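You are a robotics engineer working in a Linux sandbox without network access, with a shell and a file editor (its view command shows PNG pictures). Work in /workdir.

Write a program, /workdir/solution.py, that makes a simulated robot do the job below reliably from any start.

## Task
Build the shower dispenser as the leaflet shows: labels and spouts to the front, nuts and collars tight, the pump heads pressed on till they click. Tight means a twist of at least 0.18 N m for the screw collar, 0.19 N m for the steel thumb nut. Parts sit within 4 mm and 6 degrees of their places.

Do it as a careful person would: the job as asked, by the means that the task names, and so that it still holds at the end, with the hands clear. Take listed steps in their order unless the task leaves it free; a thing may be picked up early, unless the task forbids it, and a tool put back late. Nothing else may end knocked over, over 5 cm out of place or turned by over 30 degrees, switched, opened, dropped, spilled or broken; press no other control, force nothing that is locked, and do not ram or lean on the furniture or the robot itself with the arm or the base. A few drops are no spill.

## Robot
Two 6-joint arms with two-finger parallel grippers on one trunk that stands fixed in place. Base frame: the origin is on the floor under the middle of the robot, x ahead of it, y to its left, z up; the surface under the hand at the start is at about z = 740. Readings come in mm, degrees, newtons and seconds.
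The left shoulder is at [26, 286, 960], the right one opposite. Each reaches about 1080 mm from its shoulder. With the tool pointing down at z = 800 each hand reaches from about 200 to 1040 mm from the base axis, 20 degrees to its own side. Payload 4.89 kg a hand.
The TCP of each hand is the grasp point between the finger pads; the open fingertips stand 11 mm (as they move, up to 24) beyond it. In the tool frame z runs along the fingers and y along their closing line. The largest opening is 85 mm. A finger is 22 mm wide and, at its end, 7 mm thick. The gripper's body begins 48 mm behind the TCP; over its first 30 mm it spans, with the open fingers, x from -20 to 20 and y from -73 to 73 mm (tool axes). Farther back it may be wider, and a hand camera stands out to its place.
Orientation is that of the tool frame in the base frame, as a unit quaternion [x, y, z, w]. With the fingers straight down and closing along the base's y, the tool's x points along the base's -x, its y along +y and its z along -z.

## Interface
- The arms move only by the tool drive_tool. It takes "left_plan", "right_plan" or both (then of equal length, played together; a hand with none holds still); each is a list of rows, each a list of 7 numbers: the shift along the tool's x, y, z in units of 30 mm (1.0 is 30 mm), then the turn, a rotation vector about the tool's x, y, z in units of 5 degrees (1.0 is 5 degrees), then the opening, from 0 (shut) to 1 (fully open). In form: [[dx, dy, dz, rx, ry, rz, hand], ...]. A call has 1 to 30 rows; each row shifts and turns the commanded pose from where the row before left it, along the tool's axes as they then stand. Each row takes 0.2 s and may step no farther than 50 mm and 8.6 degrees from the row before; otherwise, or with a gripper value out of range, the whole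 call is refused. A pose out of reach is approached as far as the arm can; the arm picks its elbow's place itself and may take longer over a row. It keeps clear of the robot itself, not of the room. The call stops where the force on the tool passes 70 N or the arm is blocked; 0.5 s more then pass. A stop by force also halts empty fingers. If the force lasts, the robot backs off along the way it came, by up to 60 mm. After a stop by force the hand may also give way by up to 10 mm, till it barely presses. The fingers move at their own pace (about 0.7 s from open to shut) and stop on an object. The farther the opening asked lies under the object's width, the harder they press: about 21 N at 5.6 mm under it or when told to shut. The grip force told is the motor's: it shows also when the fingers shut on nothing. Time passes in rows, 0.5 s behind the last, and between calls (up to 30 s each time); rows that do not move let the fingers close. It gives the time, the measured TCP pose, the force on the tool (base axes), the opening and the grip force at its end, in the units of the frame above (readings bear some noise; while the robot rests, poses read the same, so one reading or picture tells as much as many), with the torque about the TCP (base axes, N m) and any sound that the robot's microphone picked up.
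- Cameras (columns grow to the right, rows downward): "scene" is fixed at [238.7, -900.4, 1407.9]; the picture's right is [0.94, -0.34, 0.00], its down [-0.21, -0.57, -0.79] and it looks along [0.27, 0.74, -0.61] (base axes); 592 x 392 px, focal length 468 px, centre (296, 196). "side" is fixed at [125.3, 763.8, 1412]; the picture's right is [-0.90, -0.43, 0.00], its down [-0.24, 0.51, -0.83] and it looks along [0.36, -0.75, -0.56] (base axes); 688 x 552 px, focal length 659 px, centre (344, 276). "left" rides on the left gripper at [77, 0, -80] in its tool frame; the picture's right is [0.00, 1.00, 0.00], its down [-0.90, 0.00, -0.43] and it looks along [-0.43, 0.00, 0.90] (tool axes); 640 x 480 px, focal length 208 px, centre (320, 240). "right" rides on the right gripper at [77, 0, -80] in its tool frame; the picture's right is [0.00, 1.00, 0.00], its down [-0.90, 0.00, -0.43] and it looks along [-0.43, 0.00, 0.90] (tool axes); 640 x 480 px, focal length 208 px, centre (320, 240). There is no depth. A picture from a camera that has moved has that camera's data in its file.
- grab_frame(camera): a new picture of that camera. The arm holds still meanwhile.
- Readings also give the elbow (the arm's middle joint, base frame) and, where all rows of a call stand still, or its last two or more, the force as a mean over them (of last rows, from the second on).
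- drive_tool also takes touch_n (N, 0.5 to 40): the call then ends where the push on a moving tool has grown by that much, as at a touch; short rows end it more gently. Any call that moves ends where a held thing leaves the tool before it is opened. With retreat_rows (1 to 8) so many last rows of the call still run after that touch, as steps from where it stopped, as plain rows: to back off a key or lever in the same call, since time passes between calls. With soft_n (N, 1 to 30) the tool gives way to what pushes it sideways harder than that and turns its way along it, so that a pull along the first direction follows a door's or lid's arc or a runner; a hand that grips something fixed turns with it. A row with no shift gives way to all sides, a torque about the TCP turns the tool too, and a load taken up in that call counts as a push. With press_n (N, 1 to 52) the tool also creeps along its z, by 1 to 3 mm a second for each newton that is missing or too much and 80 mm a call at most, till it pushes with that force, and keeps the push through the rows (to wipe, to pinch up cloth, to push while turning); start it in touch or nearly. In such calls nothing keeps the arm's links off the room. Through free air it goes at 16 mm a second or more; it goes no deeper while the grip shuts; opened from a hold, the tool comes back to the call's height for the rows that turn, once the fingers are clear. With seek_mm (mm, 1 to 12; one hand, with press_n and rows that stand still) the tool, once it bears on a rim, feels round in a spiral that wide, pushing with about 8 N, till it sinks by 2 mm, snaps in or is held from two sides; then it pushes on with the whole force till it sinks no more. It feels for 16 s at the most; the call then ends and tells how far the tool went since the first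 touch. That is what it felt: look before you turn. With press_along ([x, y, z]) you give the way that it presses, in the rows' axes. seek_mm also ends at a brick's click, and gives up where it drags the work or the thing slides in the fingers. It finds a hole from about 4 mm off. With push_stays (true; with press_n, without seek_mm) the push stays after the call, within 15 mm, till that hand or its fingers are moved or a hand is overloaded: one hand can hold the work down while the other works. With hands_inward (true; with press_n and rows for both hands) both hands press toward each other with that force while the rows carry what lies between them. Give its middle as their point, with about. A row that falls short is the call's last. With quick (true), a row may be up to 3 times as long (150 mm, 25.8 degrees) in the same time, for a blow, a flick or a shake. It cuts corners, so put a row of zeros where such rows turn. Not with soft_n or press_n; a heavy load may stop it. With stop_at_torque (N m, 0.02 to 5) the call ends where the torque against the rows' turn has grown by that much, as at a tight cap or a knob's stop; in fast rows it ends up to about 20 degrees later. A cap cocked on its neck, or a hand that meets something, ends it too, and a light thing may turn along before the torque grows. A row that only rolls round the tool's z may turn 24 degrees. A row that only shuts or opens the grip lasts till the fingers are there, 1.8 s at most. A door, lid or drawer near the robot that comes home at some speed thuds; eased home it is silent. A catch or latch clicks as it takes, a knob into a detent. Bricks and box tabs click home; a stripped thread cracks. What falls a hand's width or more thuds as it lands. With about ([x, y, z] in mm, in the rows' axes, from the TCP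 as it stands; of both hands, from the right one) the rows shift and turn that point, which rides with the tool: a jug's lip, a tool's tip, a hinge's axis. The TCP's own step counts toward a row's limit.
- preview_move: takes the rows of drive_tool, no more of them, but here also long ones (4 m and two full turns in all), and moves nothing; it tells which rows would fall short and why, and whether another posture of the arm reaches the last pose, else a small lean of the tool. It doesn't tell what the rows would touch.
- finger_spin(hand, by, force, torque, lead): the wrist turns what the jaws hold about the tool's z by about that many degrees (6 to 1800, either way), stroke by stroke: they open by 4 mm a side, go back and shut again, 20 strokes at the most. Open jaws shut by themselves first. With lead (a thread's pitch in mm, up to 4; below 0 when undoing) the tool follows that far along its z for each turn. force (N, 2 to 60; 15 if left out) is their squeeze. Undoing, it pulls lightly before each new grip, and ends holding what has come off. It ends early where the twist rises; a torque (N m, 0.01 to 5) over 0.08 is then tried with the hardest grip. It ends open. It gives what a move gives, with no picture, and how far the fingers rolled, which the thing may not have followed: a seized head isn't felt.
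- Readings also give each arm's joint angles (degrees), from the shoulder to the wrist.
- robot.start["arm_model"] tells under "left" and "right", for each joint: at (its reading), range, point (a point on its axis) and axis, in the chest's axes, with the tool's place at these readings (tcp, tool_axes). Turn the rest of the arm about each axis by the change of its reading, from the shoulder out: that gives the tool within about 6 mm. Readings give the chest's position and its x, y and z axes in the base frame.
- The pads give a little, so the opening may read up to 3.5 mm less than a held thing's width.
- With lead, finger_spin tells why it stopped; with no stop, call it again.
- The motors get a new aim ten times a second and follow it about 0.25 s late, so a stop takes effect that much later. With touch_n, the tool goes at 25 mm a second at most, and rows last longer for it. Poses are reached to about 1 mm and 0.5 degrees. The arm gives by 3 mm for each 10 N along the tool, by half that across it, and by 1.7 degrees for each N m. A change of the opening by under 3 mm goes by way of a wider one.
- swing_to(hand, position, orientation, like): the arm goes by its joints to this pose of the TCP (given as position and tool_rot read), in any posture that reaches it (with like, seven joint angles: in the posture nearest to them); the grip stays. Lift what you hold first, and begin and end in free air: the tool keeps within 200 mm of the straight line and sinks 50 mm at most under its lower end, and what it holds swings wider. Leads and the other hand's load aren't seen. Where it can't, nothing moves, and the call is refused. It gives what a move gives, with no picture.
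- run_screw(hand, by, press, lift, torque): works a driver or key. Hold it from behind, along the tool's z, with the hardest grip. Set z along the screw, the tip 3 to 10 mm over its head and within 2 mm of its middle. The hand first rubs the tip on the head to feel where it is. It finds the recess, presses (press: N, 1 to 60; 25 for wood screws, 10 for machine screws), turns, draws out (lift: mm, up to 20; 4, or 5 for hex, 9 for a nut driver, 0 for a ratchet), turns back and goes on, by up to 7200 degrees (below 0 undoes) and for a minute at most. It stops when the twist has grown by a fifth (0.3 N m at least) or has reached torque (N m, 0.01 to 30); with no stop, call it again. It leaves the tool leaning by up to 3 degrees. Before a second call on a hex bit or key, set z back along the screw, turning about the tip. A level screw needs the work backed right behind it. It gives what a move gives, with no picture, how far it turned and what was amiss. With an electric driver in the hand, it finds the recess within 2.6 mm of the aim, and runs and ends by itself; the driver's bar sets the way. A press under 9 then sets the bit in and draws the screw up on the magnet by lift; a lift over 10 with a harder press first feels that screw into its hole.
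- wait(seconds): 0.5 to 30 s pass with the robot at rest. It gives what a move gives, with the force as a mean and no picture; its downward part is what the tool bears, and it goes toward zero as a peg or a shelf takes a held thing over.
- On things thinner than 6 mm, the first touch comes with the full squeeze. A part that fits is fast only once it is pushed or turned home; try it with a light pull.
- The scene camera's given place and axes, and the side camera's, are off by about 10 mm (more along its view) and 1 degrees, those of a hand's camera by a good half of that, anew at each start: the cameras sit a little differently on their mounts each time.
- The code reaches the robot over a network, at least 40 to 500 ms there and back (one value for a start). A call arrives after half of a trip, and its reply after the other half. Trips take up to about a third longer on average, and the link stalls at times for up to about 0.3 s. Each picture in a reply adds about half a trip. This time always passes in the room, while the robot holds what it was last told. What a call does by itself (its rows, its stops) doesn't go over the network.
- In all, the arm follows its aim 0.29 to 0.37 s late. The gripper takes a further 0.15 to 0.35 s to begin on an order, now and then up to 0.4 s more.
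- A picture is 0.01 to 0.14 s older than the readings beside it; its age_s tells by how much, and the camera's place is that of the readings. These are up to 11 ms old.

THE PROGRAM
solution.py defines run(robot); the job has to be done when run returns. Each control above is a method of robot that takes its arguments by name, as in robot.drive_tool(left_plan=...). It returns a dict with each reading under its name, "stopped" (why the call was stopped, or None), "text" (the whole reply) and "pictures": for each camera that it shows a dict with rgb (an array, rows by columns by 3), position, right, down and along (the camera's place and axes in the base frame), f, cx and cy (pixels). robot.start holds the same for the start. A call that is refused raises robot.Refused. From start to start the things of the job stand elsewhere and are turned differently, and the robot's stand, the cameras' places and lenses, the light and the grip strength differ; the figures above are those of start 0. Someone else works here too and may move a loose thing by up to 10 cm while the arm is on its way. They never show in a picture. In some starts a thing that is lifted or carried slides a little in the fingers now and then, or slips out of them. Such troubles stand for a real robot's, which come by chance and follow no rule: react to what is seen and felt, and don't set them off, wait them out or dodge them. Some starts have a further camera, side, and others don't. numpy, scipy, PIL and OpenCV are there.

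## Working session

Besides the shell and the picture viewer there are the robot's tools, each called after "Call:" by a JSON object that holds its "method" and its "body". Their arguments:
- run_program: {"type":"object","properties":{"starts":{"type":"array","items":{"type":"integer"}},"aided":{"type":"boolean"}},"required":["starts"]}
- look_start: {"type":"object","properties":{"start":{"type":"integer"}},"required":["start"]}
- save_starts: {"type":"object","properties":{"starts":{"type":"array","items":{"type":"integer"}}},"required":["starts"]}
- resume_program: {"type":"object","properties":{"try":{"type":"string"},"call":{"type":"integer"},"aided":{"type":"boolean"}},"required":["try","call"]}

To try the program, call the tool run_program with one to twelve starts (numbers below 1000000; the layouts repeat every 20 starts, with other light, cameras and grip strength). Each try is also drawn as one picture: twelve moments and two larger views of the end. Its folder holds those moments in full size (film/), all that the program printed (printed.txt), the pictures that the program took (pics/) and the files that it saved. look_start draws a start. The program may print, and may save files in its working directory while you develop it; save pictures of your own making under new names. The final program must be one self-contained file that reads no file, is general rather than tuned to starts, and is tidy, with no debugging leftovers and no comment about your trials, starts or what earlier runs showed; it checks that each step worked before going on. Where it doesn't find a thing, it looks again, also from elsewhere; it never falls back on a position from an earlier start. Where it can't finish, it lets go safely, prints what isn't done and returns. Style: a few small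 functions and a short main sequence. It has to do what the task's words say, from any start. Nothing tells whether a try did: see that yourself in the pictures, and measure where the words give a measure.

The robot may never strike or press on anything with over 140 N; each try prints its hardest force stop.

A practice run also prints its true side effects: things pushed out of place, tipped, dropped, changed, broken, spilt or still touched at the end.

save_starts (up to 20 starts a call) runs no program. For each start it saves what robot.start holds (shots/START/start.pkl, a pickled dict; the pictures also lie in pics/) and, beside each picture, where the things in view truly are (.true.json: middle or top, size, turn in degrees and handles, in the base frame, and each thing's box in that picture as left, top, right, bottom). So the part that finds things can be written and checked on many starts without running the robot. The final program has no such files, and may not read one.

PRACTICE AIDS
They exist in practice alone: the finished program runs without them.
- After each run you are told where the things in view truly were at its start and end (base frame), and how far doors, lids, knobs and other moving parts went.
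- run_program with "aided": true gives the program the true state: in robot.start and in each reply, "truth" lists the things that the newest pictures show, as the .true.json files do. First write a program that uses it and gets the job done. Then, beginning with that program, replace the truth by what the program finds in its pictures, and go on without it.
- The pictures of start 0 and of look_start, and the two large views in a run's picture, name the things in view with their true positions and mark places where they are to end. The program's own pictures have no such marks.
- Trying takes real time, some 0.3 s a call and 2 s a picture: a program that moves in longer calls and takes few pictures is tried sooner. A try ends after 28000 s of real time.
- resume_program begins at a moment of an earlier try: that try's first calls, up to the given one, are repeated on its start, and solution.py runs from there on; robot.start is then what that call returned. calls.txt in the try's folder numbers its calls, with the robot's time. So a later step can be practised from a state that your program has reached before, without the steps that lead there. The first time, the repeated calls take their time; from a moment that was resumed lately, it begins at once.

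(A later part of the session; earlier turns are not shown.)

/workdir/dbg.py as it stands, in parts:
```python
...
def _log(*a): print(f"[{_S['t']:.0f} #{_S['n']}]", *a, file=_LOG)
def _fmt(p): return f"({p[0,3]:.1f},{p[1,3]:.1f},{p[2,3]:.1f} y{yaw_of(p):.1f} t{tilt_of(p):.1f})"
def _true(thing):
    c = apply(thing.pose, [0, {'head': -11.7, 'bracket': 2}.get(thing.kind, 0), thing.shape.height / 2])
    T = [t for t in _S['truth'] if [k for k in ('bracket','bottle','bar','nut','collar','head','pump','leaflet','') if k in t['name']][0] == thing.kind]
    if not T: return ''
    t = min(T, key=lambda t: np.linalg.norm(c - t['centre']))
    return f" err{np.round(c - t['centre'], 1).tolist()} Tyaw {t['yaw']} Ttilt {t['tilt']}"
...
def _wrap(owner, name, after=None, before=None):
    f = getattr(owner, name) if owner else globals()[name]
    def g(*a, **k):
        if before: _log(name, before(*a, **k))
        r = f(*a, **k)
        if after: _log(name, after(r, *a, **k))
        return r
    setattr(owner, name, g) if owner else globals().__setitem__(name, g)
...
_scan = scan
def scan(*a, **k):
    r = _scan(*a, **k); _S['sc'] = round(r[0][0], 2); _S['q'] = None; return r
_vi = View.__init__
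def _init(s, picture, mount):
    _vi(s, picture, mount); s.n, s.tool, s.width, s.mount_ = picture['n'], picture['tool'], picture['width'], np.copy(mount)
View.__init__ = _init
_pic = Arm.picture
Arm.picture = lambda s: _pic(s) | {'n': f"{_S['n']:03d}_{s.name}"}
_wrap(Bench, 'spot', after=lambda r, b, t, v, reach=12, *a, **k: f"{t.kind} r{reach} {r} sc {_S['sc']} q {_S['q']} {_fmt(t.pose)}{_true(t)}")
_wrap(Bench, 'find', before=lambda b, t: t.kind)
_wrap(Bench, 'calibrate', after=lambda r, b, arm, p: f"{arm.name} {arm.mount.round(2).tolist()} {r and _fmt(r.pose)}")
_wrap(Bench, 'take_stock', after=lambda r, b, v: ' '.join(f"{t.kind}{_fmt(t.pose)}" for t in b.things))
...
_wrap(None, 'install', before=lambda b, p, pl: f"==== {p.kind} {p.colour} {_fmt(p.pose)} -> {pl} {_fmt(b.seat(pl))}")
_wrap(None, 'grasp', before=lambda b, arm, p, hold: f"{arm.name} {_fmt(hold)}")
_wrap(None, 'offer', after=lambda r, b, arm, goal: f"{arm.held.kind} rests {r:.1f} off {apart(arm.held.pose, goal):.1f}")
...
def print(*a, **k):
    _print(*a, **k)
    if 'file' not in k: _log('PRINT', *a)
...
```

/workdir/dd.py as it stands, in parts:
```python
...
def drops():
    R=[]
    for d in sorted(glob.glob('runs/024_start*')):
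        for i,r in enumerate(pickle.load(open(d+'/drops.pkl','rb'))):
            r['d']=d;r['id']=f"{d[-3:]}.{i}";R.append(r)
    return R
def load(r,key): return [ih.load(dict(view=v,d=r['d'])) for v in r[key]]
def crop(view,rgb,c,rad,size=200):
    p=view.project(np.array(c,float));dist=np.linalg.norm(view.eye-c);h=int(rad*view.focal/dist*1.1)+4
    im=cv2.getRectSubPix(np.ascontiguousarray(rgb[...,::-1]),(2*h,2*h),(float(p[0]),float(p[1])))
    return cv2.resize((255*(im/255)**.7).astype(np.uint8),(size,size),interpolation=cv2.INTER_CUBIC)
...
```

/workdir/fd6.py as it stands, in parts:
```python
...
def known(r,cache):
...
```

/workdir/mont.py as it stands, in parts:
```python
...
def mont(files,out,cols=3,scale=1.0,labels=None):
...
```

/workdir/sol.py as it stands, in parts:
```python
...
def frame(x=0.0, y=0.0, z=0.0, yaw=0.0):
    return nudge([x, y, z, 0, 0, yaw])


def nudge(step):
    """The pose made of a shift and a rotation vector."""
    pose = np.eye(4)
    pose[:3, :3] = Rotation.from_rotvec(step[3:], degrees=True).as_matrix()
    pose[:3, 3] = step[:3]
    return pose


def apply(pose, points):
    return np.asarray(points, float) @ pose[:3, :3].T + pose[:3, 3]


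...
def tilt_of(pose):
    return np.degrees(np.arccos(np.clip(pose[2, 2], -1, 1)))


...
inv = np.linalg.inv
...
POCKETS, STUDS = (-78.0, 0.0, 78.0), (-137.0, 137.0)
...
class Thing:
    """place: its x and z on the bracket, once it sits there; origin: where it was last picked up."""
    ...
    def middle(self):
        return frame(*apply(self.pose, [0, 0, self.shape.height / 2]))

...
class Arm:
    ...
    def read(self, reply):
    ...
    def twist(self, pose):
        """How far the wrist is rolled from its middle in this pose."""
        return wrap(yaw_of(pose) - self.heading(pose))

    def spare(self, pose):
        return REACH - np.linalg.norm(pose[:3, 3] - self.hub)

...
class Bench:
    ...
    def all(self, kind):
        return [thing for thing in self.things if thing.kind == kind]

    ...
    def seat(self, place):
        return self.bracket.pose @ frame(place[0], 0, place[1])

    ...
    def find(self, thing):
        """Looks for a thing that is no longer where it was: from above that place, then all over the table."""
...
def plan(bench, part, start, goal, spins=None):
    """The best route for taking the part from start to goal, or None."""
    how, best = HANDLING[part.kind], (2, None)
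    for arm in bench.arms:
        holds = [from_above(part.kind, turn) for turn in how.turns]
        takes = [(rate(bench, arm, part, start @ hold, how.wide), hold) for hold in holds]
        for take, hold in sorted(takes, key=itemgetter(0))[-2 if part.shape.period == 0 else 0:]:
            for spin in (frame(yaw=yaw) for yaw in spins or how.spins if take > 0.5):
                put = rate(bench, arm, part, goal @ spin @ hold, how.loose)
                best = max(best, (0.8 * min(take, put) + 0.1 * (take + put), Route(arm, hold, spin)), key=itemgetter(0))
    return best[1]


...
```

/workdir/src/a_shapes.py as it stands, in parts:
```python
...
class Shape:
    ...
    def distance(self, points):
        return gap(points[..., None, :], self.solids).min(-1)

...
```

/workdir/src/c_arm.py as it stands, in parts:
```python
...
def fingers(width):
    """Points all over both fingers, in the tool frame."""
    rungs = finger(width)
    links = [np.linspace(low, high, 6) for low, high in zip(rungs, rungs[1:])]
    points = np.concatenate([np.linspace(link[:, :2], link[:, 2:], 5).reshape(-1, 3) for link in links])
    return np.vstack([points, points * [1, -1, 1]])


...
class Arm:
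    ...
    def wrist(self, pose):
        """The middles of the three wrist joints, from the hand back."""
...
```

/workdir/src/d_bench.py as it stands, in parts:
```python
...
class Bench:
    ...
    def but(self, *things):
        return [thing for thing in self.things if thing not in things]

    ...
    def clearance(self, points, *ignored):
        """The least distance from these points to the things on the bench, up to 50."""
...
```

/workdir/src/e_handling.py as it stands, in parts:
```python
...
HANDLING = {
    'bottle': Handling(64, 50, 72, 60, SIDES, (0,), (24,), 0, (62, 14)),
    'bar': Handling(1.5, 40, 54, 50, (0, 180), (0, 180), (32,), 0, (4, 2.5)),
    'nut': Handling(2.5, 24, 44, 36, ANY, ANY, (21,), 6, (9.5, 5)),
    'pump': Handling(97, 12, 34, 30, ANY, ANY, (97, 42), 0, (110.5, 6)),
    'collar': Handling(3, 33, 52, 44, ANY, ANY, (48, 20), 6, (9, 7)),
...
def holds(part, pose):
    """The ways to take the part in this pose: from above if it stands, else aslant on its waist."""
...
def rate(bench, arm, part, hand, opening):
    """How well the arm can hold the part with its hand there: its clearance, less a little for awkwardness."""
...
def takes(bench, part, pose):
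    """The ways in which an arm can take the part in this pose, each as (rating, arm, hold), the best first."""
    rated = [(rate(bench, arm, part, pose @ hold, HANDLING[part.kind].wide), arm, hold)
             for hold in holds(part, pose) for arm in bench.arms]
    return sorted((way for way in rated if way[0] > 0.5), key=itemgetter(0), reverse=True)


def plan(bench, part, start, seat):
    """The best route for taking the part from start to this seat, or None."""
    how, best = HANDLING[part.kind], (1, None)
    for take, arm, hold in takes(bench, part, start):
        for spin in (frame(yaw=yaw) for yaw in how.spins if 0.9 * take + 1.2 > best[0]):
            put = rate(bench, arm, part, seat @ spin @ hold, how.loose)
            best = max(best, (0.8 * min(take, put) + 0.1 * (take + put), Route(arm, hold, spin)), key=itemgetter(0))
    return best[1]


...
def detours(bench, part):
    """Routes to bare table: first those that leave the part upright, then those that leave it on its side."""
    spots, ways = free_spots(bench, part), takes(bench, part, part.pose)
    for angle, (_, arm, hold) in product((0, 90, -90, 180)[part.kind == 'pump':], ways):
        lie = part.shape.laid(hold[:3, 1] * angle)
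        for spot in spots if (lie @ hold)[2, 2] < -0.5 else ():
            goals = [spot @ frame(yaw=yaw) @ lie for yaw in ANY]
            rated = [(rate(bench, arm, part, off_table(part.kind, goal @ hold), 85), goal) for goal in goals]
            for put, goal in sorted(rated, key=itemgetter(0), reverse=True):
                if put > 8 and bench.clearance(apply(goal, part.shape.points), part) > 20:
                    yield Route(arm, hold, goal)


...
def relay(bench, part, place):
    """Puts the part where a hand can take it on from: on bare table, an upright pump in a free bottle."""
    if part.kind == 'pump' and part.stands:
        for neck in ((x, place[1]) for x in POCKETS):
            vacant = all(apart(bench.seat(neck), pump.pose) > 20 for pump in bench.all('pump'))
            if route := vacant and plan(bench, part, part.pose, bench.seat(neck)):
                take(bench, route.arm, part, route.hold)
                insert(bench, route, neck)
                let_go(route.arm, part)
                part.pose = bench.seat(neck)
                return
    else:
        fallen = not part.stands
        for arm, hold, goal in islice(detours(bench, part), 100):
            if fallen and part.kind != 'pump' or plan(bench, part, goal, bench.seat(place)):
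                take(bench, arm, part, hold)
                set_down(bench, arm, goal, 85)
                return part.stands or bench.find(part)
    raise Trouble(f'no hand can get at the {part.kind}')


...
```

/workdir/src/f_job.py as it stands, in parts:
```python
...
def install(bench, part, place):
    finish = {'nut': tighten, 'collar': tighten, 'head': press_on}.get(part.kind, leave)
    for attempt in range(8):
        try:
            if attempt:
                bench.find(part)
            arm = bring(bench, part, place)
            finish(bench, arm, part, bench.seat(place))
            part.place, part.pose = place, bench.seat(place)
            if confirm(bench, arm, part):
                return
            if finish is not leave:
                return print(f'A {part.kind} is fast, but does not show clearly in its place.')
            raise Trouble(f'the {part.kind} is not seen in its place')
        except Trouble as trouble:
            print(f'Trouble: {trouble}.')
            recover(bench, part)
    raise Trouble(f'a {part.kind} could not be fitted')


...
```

```bash
cd /workdir && export OMP_NUM_THREADS=1 OPENBLAS_NUM_THREADS=1; python - <<'E'
def sub(f, a, b, n=1):
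    s = open(f).read(); assert s.count(a) >= 1, (f, a); open(f, 'w').write(s.replace(a, b, n))
E_='src/e_handling.py'
sub(E_,"HANDLING[part.kind], (1, None)","HANDLING[part.kind], (2, None)")
sub(E_,"product((0, 90, -90, 180)[part.kind == 'pump':], ways)","product((90, -90) if part.kind == 'pump' else (0, 90, -90), ways)")
sub(E_,'''            if route := vacant and plan(bench, part, part.pose, bench.seat(neck)):
''','''            route = vacant and plan(bench, part, part.pose, bench.seat(neck))
            if route and plan(bench, part, bench.seat(neck), bench.seat(place)):
''')
F='src/f_job.py'
sub(F,'''        try:
            if attempt:
                bench.find(part)
''','''        if attempt:
            bench.find(part)
        try:
''')
G='dbg.py'
sub(G,'''    r = _scan(*a, **k); _S['sc'] = round(r[0][0], 2); _S['q'] = None; return r
''','''    _S['q'] = None
    for i, p in enumerate(_scan(*a, **k)):
        if not i: _S['sc'] = round(p[0], 2)
        yield p
_identify = identify
def identify(part, others, views, reach):
    n = len(_S['snaps']); p0 = part.pose; r = _identify(part, others, views, reach); del _S['snaps'][n:]
    _S['snaps'].append((_S['n'], part.kind, part.colour, p0, r[1], r[0], [(o.kind, o.pose, o.colour, o.place) for o in others], dict(identify=reach), [(v.n, v.tool, v.width, v.mount_, v.given) for v in views], _S['truth']))
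    _log('identify', part.kind, reach, f"q {r[0]:.2f}", _fmt(r[1]), _true(Thing(part.kind, r[1]))); return r
''')
sub(G,"""f"{arm.name} {_fmt(hold)}")""","""f"{arm.name} {_fmt(hold)} hand {_fmt(p.pose @ hold)} twist {arm.twist(p.pose @ hold):.0f}")
_wrap(None, 'set_down', before=lambda b, arm, goal, *a: f"{_fmt(goal)} hand {_fmt(goal @ inv(arm.grip))} twist {arm.twist(goal @ inv(arm.grip)):.0f}")""")
E
./build.sh final
cat > tw.py <<'E'
import pickle,numpy as np,time
from sol import *
s=pickle.load(open('shots/0/start.pkl','rb'))
class R: start=s
rng=np.random.default_rng(0)
for name in('left','right'):
    m=s['arm_model'][name];arm=Arm(R,name)
    print(name,[np.round(r) for r in m['range']],m['at'])
    for k in range(6):
        d=rng.uniform(-45,45,len(m['at']))*(np.array([r[1]-r[0] for r in m['range']])>1)
        T=np.eye(4);P=[]
        for a,p,dd in zip(m['axis'],m['point'],d):
            P.append(apply(T,p)+[0,0,960]);T=T@frame(*p)@nudge([0,0,0,*np.array(a)*dd])@frame(*-np.array(p))
        tool=np.eye(4);tool[:3,:3]=np.array(m['tool_axes']).T;tool[:3,3]=m['tcp'];tool=frame(z=960)@T@tool
        print(np.round(d),'tilt',round(180-tilt_of(tool)),'twist',round(arm.twist(tool),1),round(m['at'][-1]+d[-1],1),np.round(arm.wrist(tool)).tolist(),np.round(P[-3:]).tolist())
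E
python tw.py
cat > tp2.py <<'E'
import sys,time
from fd6 import *
cache=pickle.load(open('fall.pkl','rb'))
class R: start=pickle.load(open('shots/0/start.pkl','rb'))
for r in drops():
    if r['id'] not in cache or r['kind'] not in sys.argv[1].split(','): continue
    b=Bench(R);b.things=known(r,cache);k,c,p=cache[r['id']];part=Thing(k,p,c);b.things.append(part);b.bracket=b.all('bracket')[0]
    if tilt_of(p)<8: continue
    t0=time.time();W=takes(b,part,p);t1=time.time()
    def d(arm,hand): return f"{arm.name[0]} tilt{180-tilt_of(hand):.0f} cam{hand[2,0]:+.1f} tw{arm.twist(hand):.0f} sp{arm.spare(hand):.0f}"
    out=f"{r['id']} {k} at {part.middle[:3,3].round()} t{tilt_of(p):.0f}: {len(W)} takes best {W[0][0] if W else 0:.1f} {t1-t0:.1f}s"
    if k=='pump':
        for x in POCKETS:
            rt=plan(b,part,p,b.seat((x,29)));out+=' | '+(rt and d(rt.arm,p@rt.hold)+' -> '+d(rt.arm,b.seat((x,29))@rt.goal@rt.hold) or 'None')
    rt=next(detours(b,part),None)
    if rt: out+=f" || {[w[0] for w in W if w[2] is rt.hold and w[1] is rt.arm] and 0 or rate(b,rt.arm,part,p@rt.hold,HANDLING[k].wide):.1f} {d(rt.arm,p@rt.hold)} -> {d(rt.arm,rt.goal@rt.hold)} lands {rt.goal[:2,3].round()} t{tilt_of(rt.goal):.0f}"
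    print(out,f'{time.time()-t1:.1f}s',flush=True)
E
python tp2.py bottle,pump,collar,nut,head
```

```text
left [array([-170.,  170.]), array([-95., 112.]), array([0., 0.]), array([  2., 164.]), array([-66., 273.]), array([-170.,  170.]), array([-175.,  175.])] [14.43, 6.93, 0.0, 99.33, 106.28, 89.99, 14.44]
[ 12. -21.  -0. -44.  28.  37.  10.] tilt 92 twist 24.0 24.0 [[140.0, 230.0, 1764.0], [144.0, 228.0, 1664.0], [204.0, 347.0, 1664.0]] [[201.0, 341.0, 1664.0], [144.0, 228.0, 1664.0], [238.0, 248.0, 1767.0]]
[ 21.   4.   0.  28. -45.  32. -42.] tilt 79 twist -27.5 -27.5 [[279.0, 103.0, 986.0], [261.0, 115.0, 1083.0], [338.0, 225.0, 1083.0]] [[334.0, 219.0, 1083.0], [261.0, 115.0, 1083.0], [242.0, 193.0, 967.0]]
[ 21. -29.   0.   4. -18.  -7. -42.] tilt 10 twist -28.0 -28.0 [[249.0, 123.0, 1429.0], [168.0, 180.0, 1416.0], [245.0, 290.0, 1416.0]] [[241.0, 284.0, 1416.0], [168.0, 180.0, 1416.0], [252.0, 106.0, 1331.0]]
[-34.  15.   0.  10. -10.  45.  43.] tilt 55 twist 57.7 57.7 [[607.0, 471.0, 1032.0], [531.0, 444.0, 1091.0], [487.0, 570.0, 1091.0]] [[489.0, 564.0, 1091.0], [531.0, 444.0, 1091.0], [545.0, 523.0, 975.0]]
[ 17.  14.   0. -10. -33.  20.   2.] tilt 41 twist 16.7 16.7 [[503.0, -4.0, 1166.0], [434.0, 38.0, 1225.0], [503.0, 153.0, 1225.0]] [[499.0, 147.0, 1225.0], [434.0, 38.0, 1225.0], [472.0, 54.0, 1090.0]]
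[-17.  -1.   0.  39. -13.   6. -16.] tilt 51 twist -1.6 -1.6 [[401.0, 302.0, 988.0], [338.0, 299.0, 1066.0], [332.0, 433.0, 1066.0]] [[332.0, 426.0, 1066.0], [338.0, 299.0, 1066.0], [324.0, 309.0, 925.0]]
right [array([-170.,  170.]), array([-95., 112.]), array([0., 0.]), array([  2., 164.]), array([-66., 273.]), array([-170.,  170.]), array([-175.,  175.])] [2.64, -6.83, 0.0, 101.68, 94.86, 90.0, 2.65]
[  8. -15.  -0.  35. -25.  11. -37.] tilt 46 twist 34.8 -34.8 [[299.0, -236.0, 1117.0], [229.0, -250.0, 1188.0], [255.0, -382.0, 1188.0]] [[254.0, -375.0, 1188.0], [229.0, -250.0, 1188.0], [234.0, -269.0, 1048.0]]
[ 30.  26.  -0.  34. -40. -15. -31.] tilt 99 twist 28.8 -28.8 [[232.0, -151.0, 909.0], [246.0, -142.0, 1008.0], [318.0, -255.0, 1008.0]] [[315.0, -249.0, 1008.0], [246.0, -142.0, 1008.0], [138.0, -181.0, 925.0]]
[ -4.  27.  -0. -40.  -9. -27. -37.] tilt 28 twist 34.2 -34.2 [[695.0, -306.0, 1429.0], [596.0, -303.0, 1420.0], [591.0, -437.0, 1420.0]] [[592.0, -430.0, 1420.0], [596.0, -303.0, 1420.0], [704.0, -261.0, 1340.0]]
[  7. -18.   0. -27.  40. -12. -36.] tilt 85 twist 32.9 -32.9 [[164.0, -266.0, 1699.0], [155.0, -267.0, 1599.0], [178.0, -399.0, 1599.0]] [[177.0, -393.0, 1599.0], [155.0, -268.0, 1599.0], [256.0, -228.0, 1690.0]]
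[12. 38. -0. 41. -0. -7. 11.] tilt 79 twist -13.5 13.5 [[299.0, -221.0, 834.0], [281.0, -225.0, 932.0], [314.0, -355.0, 932.0]] [[313.0, -349.0, 932.0], [281.0, -226.0, 932.0], [202.0, -234.0, 815.0]]
[45. 40. -0. 23. -0.  3. 26.] tilt 64 twist -28.4 28.4 [[249.0, -19.0, 860.0], [219.0, -51.0, 949.0], [317.0, -142.0, 949.0]] [[312.0, -137.0, 949.0], [219.0, -51.0, 950.0], [192.0, -87.0, 816.0]]
120.0 bottle at [466.  13. 786.] t91: 23 takes best 11.7 0.5s || 11.5 r tilt37 cam-0.6 tw47 sp451 -> r tilt54 cam+0.8 tw-54 sp142 lands [404. 240.] t0 1.8s
120.1 pump at [539. -46. 768.] t94: 0 takes best 0.0 1.7s | None | None | None 9.0s
120.2 collar at [591.  -8. 756.] t178: 0 takes best 0.0 3.6s 4.3s
120.5 bottle at [676. 100. 764.] t88: 0 takes best 0.0 0.2s 1.8s
120.7 head at [ 500. -167.  750.] t178: 3 takes best 1.3 1.9s 2.9s
121.0 bottle at [688. 382. 764.] t90: 0 takes best 0.0 0.1s 1.5s
121.1 pump at [557. -63. 762.] t71: 52 takes best 10.7 1.9s | r tilt19 cam-0.3 tw13 sp430 -> r tilt54 cam+0.8 tw-39 sp113 | r tilt19 cam-0.3 tw13 sp430 -> r tilt54 cam+0.8 tw-45 sp109 | r tilt19 cam-0.3 tw13 sp430 -> r tilt54 cam+0.8 tw-52 sp98 || 10.3 l tilt5 cam-0.0 tw-107 sp247 -> l tilt18 cam+0.3 tw-62 sp101 lands [ 484. -157.] t90 8.3s
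121.2 collar at [576. -48. 758.] t36: 0 takes best 0.0 1.5s 2.6s
121.3 head at [670. 224. 750.] t179: 63 takes best 11.8 1.8s || 11.3 l tilt54 cam+0.8 tw-34 sp95 -> l tilt36 cam-0.6 tw3 sp317 lands [ 447. -203.] t90 3.7s
121.4 nut at [639. 184. 746.] t179: 11 takes best 7.2 2.9s || 4.3 l tilt54 cam+0.8 tw20 sp122 -> l tilt36 cam-0.6 tw-1 sp321 lands [ 479. -175.] t90 5.6s
121.7 head at [547. 208. 752.] t91: 0 takes best 0.0 0.1s 1.0s
122.0 bottle at [729. -78. 766.] t90: 10 takes best 11.9 0.1s || 11.2 r tilt36 cam+0.6 tw-36 sp62 -> r tilt54 cam-0.8 tw9 sp668 lands [ 451. -330.] t0 1.2s
122.1 pump at [750. -13. 772.] t118: 22 takes best 11.8 0.5s | None | None | None || 11.8 r tilt8 cam-0.1 tw39 sp107 -> r tilt36 cam-0.6 tw-39 sp222 lands [480. 150.] t90 3.5s
122.4 bottle at [556.   3. 784.] t102: 17 takes best 11.9 0.2s || 11.6 l tilt48 cam-0.7 tw19 sp393 -> l tilt54 cam+0.8 tw80 sp107 lands [ 451. -330.] t0 1.2s
122.5 collar at [565. -78. 753.] t88: 0 takes best 0.0 0.7s 1.5s
122.6 head at [603. 172. 750.] t179: 103 takes best 12.0 1.5s || 11.5 l tilt55 cam+0.8 tw14 sp113 -> l tilt36 cam-0.6 tw-1 sp607 lands [441. 182.] t90 10.9s
123.0 bottle at [603.  -2. 790.] t90: 0 takes best 0.0 0.3s 1.5s
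123.2 collar at [ 740. -255.  757.] t90: 21 takes best 11.6 0.8s || 11.4 r tilt2 cam-0.0 tw-112 sp222 -> r tilt0 cam+0.0 tw-4 sp146 lands [447. 234.] t90 1.8s
123.3 head at [471.  16. 751.] t88: 0 takes best 0.0 0.3s 1.3s
123.4 nut at [880.  24. 751.] t76: 4 takes best 2.1 0.4s || 2.1 l tilt20 cam-0.2 tw11 sp79 -> l tilt0 cam+0.0 tw-0 sp456 lands [447. 182.] t90 1.8s
123.5 bottle at [516. 255. 764.] t90: 16 takes best 11.9 0.2s || 11.8 l tilt36 cam-0.6 tw4 sp561 -> l tilt54 cam+0.8 tw-0 sp217 lands [454. 180.] t0 1.3s
123.6 collar at [ 601. -336.  748.] t179: 0 takes best 0.0 2.1s 3.1s
123.7 head at [745.  94. 751.] t89: 11 takes best 11.3 0.2s || 11.2 l tilt2 cam-0.0 tw139 sp138 -> l tilt0 cam+0.0 tw8 sp140 lands [715.   2.] t90 1.5s
125.0 bottle at [772. 400. 765.] t90: 10 takes best 6.0 0.2s || 5.3 l tilt36 cam+0.6 tw-24 sp42 -> l tilt54 cam-0.8 tw-0 sp298 lands [ 504. -210.] t0 1.6s
125.1 pump at [721. -47. 749.] t84: 22 takes best 12.0 0.6s | l tilt33 cam+0.5 tw23 sp14 -> l tilt54 cam-0.8 tw3 sp382 | l tilt33 cam+0.5 tw23 sp14 -> l tilt54 cam-0.8 tw-2 sp426 | l tilt33 cam+0.5 tw23 sp14 -> l tilt54 cam-0.8 tw5 sp444 || 12.0 r tilt6 cam-0.1 tw-1 sp134 -> r tilt0 cam-0.0 tw-39 sp387 lands [ 451. -150.] t90 4.9s
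125.2 collar at [628. -91. 756.] t144: 30 takes best 9.5 1.8s || 9.4 r tilt20 cam+0.3 tw69 sp256 -> r tilt36 cam-0.6 tw2 sp547 lands [ 495. -182.] t90 2.9s
125.4 bottle at [725. 181. 781.] t71: 14 takes best 11.9 0.2s || 11.7 l tilt35 cam-0.6 tw13 sp329 -> l tilt36 cam+0.6 tw60 sp111 lands [ 504. -210.] t0 1.4s
125.5 collar at [ 596. -126.  748.] t179: 100 takes best 11.9 3.3s || 11.2 l tilt53 cam+0.8 tw-80 sp117 -> l tilt36 cam-0.6 tw8 sp371 lands [496. -86.] t90 13.9s
126.0 bottle at [731.  49. 790.] t90: 0 takes best 0.0 0.4s 1.4s
126.1 pump at [ 754. -250.  749.] t84: 5 takes best 4.5 1.0s | None | None | None || 4.5 r tilt14 cam+0.2 tw-53 sp187 -> r tilt18 cam+0.3 tw114 sp207 lands [563. 164.] t90 5.1s
126.3 head at [645.  84. 752.] t92: 14 takes best 11.2 0.3s || 11.2 l tilt19 cam-0.3 tw-30 sp336 -> l tilt18 cam-0.3 tw5 sp471 lands [495. 122.] t90 2.1s
126.7 head at [561. 115. 750.] t179: 111 takes best 12.0 1.5s || 11.5 l tilt55 cam+0.8 tw12 sp116 -> l tilt36 cam-0.6 tw5 sp523 lands [495. 122.] t90 16.2s
129.0 bottle at [555. -37. 784.] t103: 20 takes best 11.8 0.3s || 11.5 r tilt49 cam-0.8 tw-26 sp401 -> r tilt54 cam+0.8 tw2 sp230 lands [ 454. -210.] t0 1.8s
129.1 pump at [ 577. -113.  767.] t92: 0 takes best 0.0 2.1s | None | None | None 8.1s
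129.2 head at [561. 308. 750.] t179: 85 takes best 11.9 1.9s || 11.5 l tilt54 cam+0.8 tw14 sp212 -> l tilt36 cam-0.6 tw4 sp290 lands [ 447. -233.] t90 10.7s
129.3 nut at [644. 215. 747.] t12: 3 takes best 2.4 1.7s || 2.4 l tilt48 cam+0.7 tw17 sp138 -> l tilt36 cam+0.6 tw47 sp105 lands [ 454. -210.] t0 2.8s
129.4 bottle at [556. 101. 776.] t84: 0 takes best 0.0 0.2s 1.3s
129.5 collar at [ 474. -347.  748.] t178: 201 takes best 12.0 3.0s || 11.4 r tilt56 cam+0.8 tw-14 sp299 -> r tilt36 cam-0.6 tw6 sp616 lands [ 445. -212.] t90 26.7s
131.0 bottle at [563. 168. 765.] t91: 12 takes best 3.6 0.3s || 3.6 l tilt55 cam+0.8 tw-129 sp404 -> l tilt36 cam-0.6 tw-2 sp543 lands [553. 300.] t0 1.2s
131.1 pump at [ 692. -159.  748.] t85: 0 takes best 0.0 0.8s | None | None | None 4.0s
133.0 bottle at [391. 273. 766.] t90: 15 takes best 11.8 0.2s || 11.6 r tilt36 cam-0.6 tw16 sp283 -> r tilt54 cam+0.8 tw-41 sp136 lands [623.   0.] t0 2.1s
133.1 pump at [ 462. -121.  750.] t85: 0 takes best 0.0 1.0s | None | None | None 4.6s
133.2 collar at [ 474. -206.  757.] t89: 30 takes best 7.2 0.7s || 5.5 l tilt36 cam-0.6 tw32 sp271 -> l tilt54 cam+0.8 tw-101 sp526 lands [353. 150.] t0 2.6s
133.3 head at [549. 138. 750.] t180: 6 takes best 10.4 1.8s 3.0s
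133.4 nut at [484. 227. 752.] t92: 3 takes best 0.7 0.7s || 0.7 r tilt15 cam+0.0 tw47 sp173 -> r tilt0 cam+0.0 tw-14 sp216 lands [587.  28.] t90 2.2s
137.0 pump at [ 678. -157.  749.] t83: 0 takes best 0.0 0.9s | None | None | None 5.7s
```

```bash
cd /workdir && export OMP_NUM_THREADS=1 OPENBLAS_NUM_THREADS=1; cat o1.txt o2.txt | cut -c1-130; cat > tp3.py <<'E'
import sys,time
from fd6 import *
cache=pickle.load(open('fall.pkl','rb'))
class R: start=pickle.load(open('shots/0/start.pkl','rb'))
ims=[];lab=[]
for r in drops():
    if r['id'] not in cache or r['kind'] not in sys.argv[1].split(','): continue
    b=Bench(R);b.things=known(r,cache);k,c,p=cache[r['id']];part=Thing(k,p,c);b.things.append(part);b.bracket=b.all('bracket')[0]
    if tilt_of(p)<8: continue
    W=takes(b,part,p)
    if W and W[0][0]>3: continue
    H=holds(part,p);best=[]
    for h in H:
        pts=apply(p@h,fingers(HANDLING[k].wide));p2=apply(p@h,fingers(HANDLING[k].width+6))
        d,t=min(((t.distance(pts).min(),t.kind) for t in b.but(part)))
        best.append((round(d,1),t,round(b.clearance(p2,part),1),round(180-tilt_of(p@h))))
    print(r['id'],k,len(H),sorted(best)[-2:])
    v,rgb,_=load(r,'near')[0];ims.append(crop(v,rgb,part.middle[:3,3],{'bottle':110,'pump':100}.get(k,60),280));lab.append(r['id']+k)
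mont(ims,'v/u.png',6,1,lab)
E
python tp3.py bottle,pump,collar,nut,head
```

```text
OK  120.0 bottle z785 t90 d101 -> q0.36 e5 T75 best true (np.float64(0.41), 30) 32s
OK  120.1 pump z768 t94 d46 -> q0.65 e1 T94 best true (np.float64(0.7), 12) 49s
OK  120.5 bottle z765 t90 d104 -> q0.74 e1 T90 best true (np.float64(0.74), 11) 42s
OK  121.0 bottle z765 t90 d40 -> q0.75 e2 T90 best true (np.float64(0.75), 7) 53s
OK  121.1 pump z761 t71 d75 -> q0.68 e1 T70 best true (np.float64(0.69), 2) 51s
OK  121.5 bottle z816 t37 d68 -> q0.40 e2 T37 best true (np.float64(0.47), 2) 46s
BAD 120.2 collar z757 t180 d28 -> q0.56 e97 T92 best true None 32s
BAD 120.3 head z758 t0 d108 -> q0.57 e119 T105 best true None 43s
BAD 120.4 nut z752 t90 d86 -> q0.47 e5 T171 best true None 33s
OK  120.6 collar z749 t0 d116 -> q0.90 e1 T2 best true (np.float64(0.9), 2) 43s
OK  120.7 head z750 t180 d69 -> q0.90 e1 T178 best true (np.float64(0.9), 1) 50s
OK  121.2 collar z757 t39 d37 -> q0.88 e1 T40 best true (np.float64(0.88), 34) 45s
OK  121.3 head z750 t180 d111 -> q0.94 e0 T179 best true (np.float64(0.94), 3) 41s
120.1 pump 78 [(np.float64(-0.6), 'bar', np.float64(0.1), 36), (np.float64(-0.6), 'bar', np.float64(0.1), 36)]
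120.2 collar 168 [(np.float64(-2.8), 'bracket', np.float64(-1.8), 2), (np.float64(-2.8), 'bracket', np.float64(-1.8), 2)]
120.5 bottle 12 [(np.float64(1.4), 'bracket', np.float64(6.1), 52), (np.float64(1.4), 'bracket', np.float64(6.1), 52)]
120.7 head 84 [(np.float64(1.5), 'bracket', np.float64(-0.6), 18), (np.float64(1.5), 'bracket', np.float64(-0.6), 18)]
121.0 bottle 12 [(np.float64(-9.2), 'bottle', np.float64(-6.1), 54), (np.float64(-9.2), 'bottle', np.float64(-6.1), 54)]
121.2 collar 68 [(np.float64(-1.4), 'bracket', np.float64(-1.7), 20), (np.float64(-1.4), 'bracket', np.float64(-1.7), 20)]
121.7 head 10 [(np.float64(-3.5), 'bar', np.float64(-3.8), 20), (np.float64(-3.5), 'bar', np.float64(-3.8), 20)]
122.5 collar 24 [(np.float64(-1.8), 'bracket', np.float64(-1.1), 22), (np.float64(-1.8), 'bracket', np.float64(-1.1), 22)]
123.0 bottle 12 [(np.float64(-1.6), 'bracket', np.float64(-0.8), 36), (np.float64(-1.6), 'bracket', np.float64(-0.8), 36)]
123.3 head 12 [(np.float64(0.5), 'bar', np.float64(5.6), 56), (np.float64(0.5), 'bar', np.float64(5.6), 56)]
123.4 nut 24 [(np.float64(3.2), 'leaflet', np.float64(4.0), 20), (np.float64(3.2), 'leaflet', np.float64(4.0), 20)]
123.6 collar 168 [(np.float64(-1.2), 'rack', np.float64(-1.6), 17), (np.float64(-1.2), 'rack', np.float64(-1.6), 17)]
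126.0 bottle 12 [(np.float64(-0.2), 'bracket', np.float64(-1.7), 36), (np.float64(-0.2), 'bracket', np.float64(-1.7), 36)]
129.1 pump 78 [(np.float64(-3.5), 'bar', np.float64(-3.9), 21), (np.float64(-3.5), 'bar', np.float64(-3.9), 21)]
129.3 nut 108 [(np.float64(3.0), 'bottle', np.float64(-3.7), 48), (np.float64(3.0), 'bottle', np.float64(-3.7), 48)]
129.4 bottle 12 [(np.float64(-1.8), 'bracket', np.float64(0.5), 23), (np.float64(-1.8), 'bracket', np.float64(0.5), 23)]
131.1 pump 32 [(np.float64(1.5), 'bar', np.float64(3.8), 43), (np.float64(1.5), 'bar', np.float64(3.8), 43)]
133.1 pump 36 [(np.float64(-3.4), 'bar', np.float64(-2.1), 13), (np.float64(-3.4), 'bar', np.float64(-2.1), 13)]
133.4 nut 22 [(np.float64(1.8), 'nut', np.float64(2.9), 22), (np.float64(1.8), 'nut', np.float64(2.9), 22)]
137.0 pump 36 [(np.float64(0.5), 'rack', np.float64(-4.4), 7), (np.float64(0.5), 'rack', np.float64(-4.4), 7)]
```

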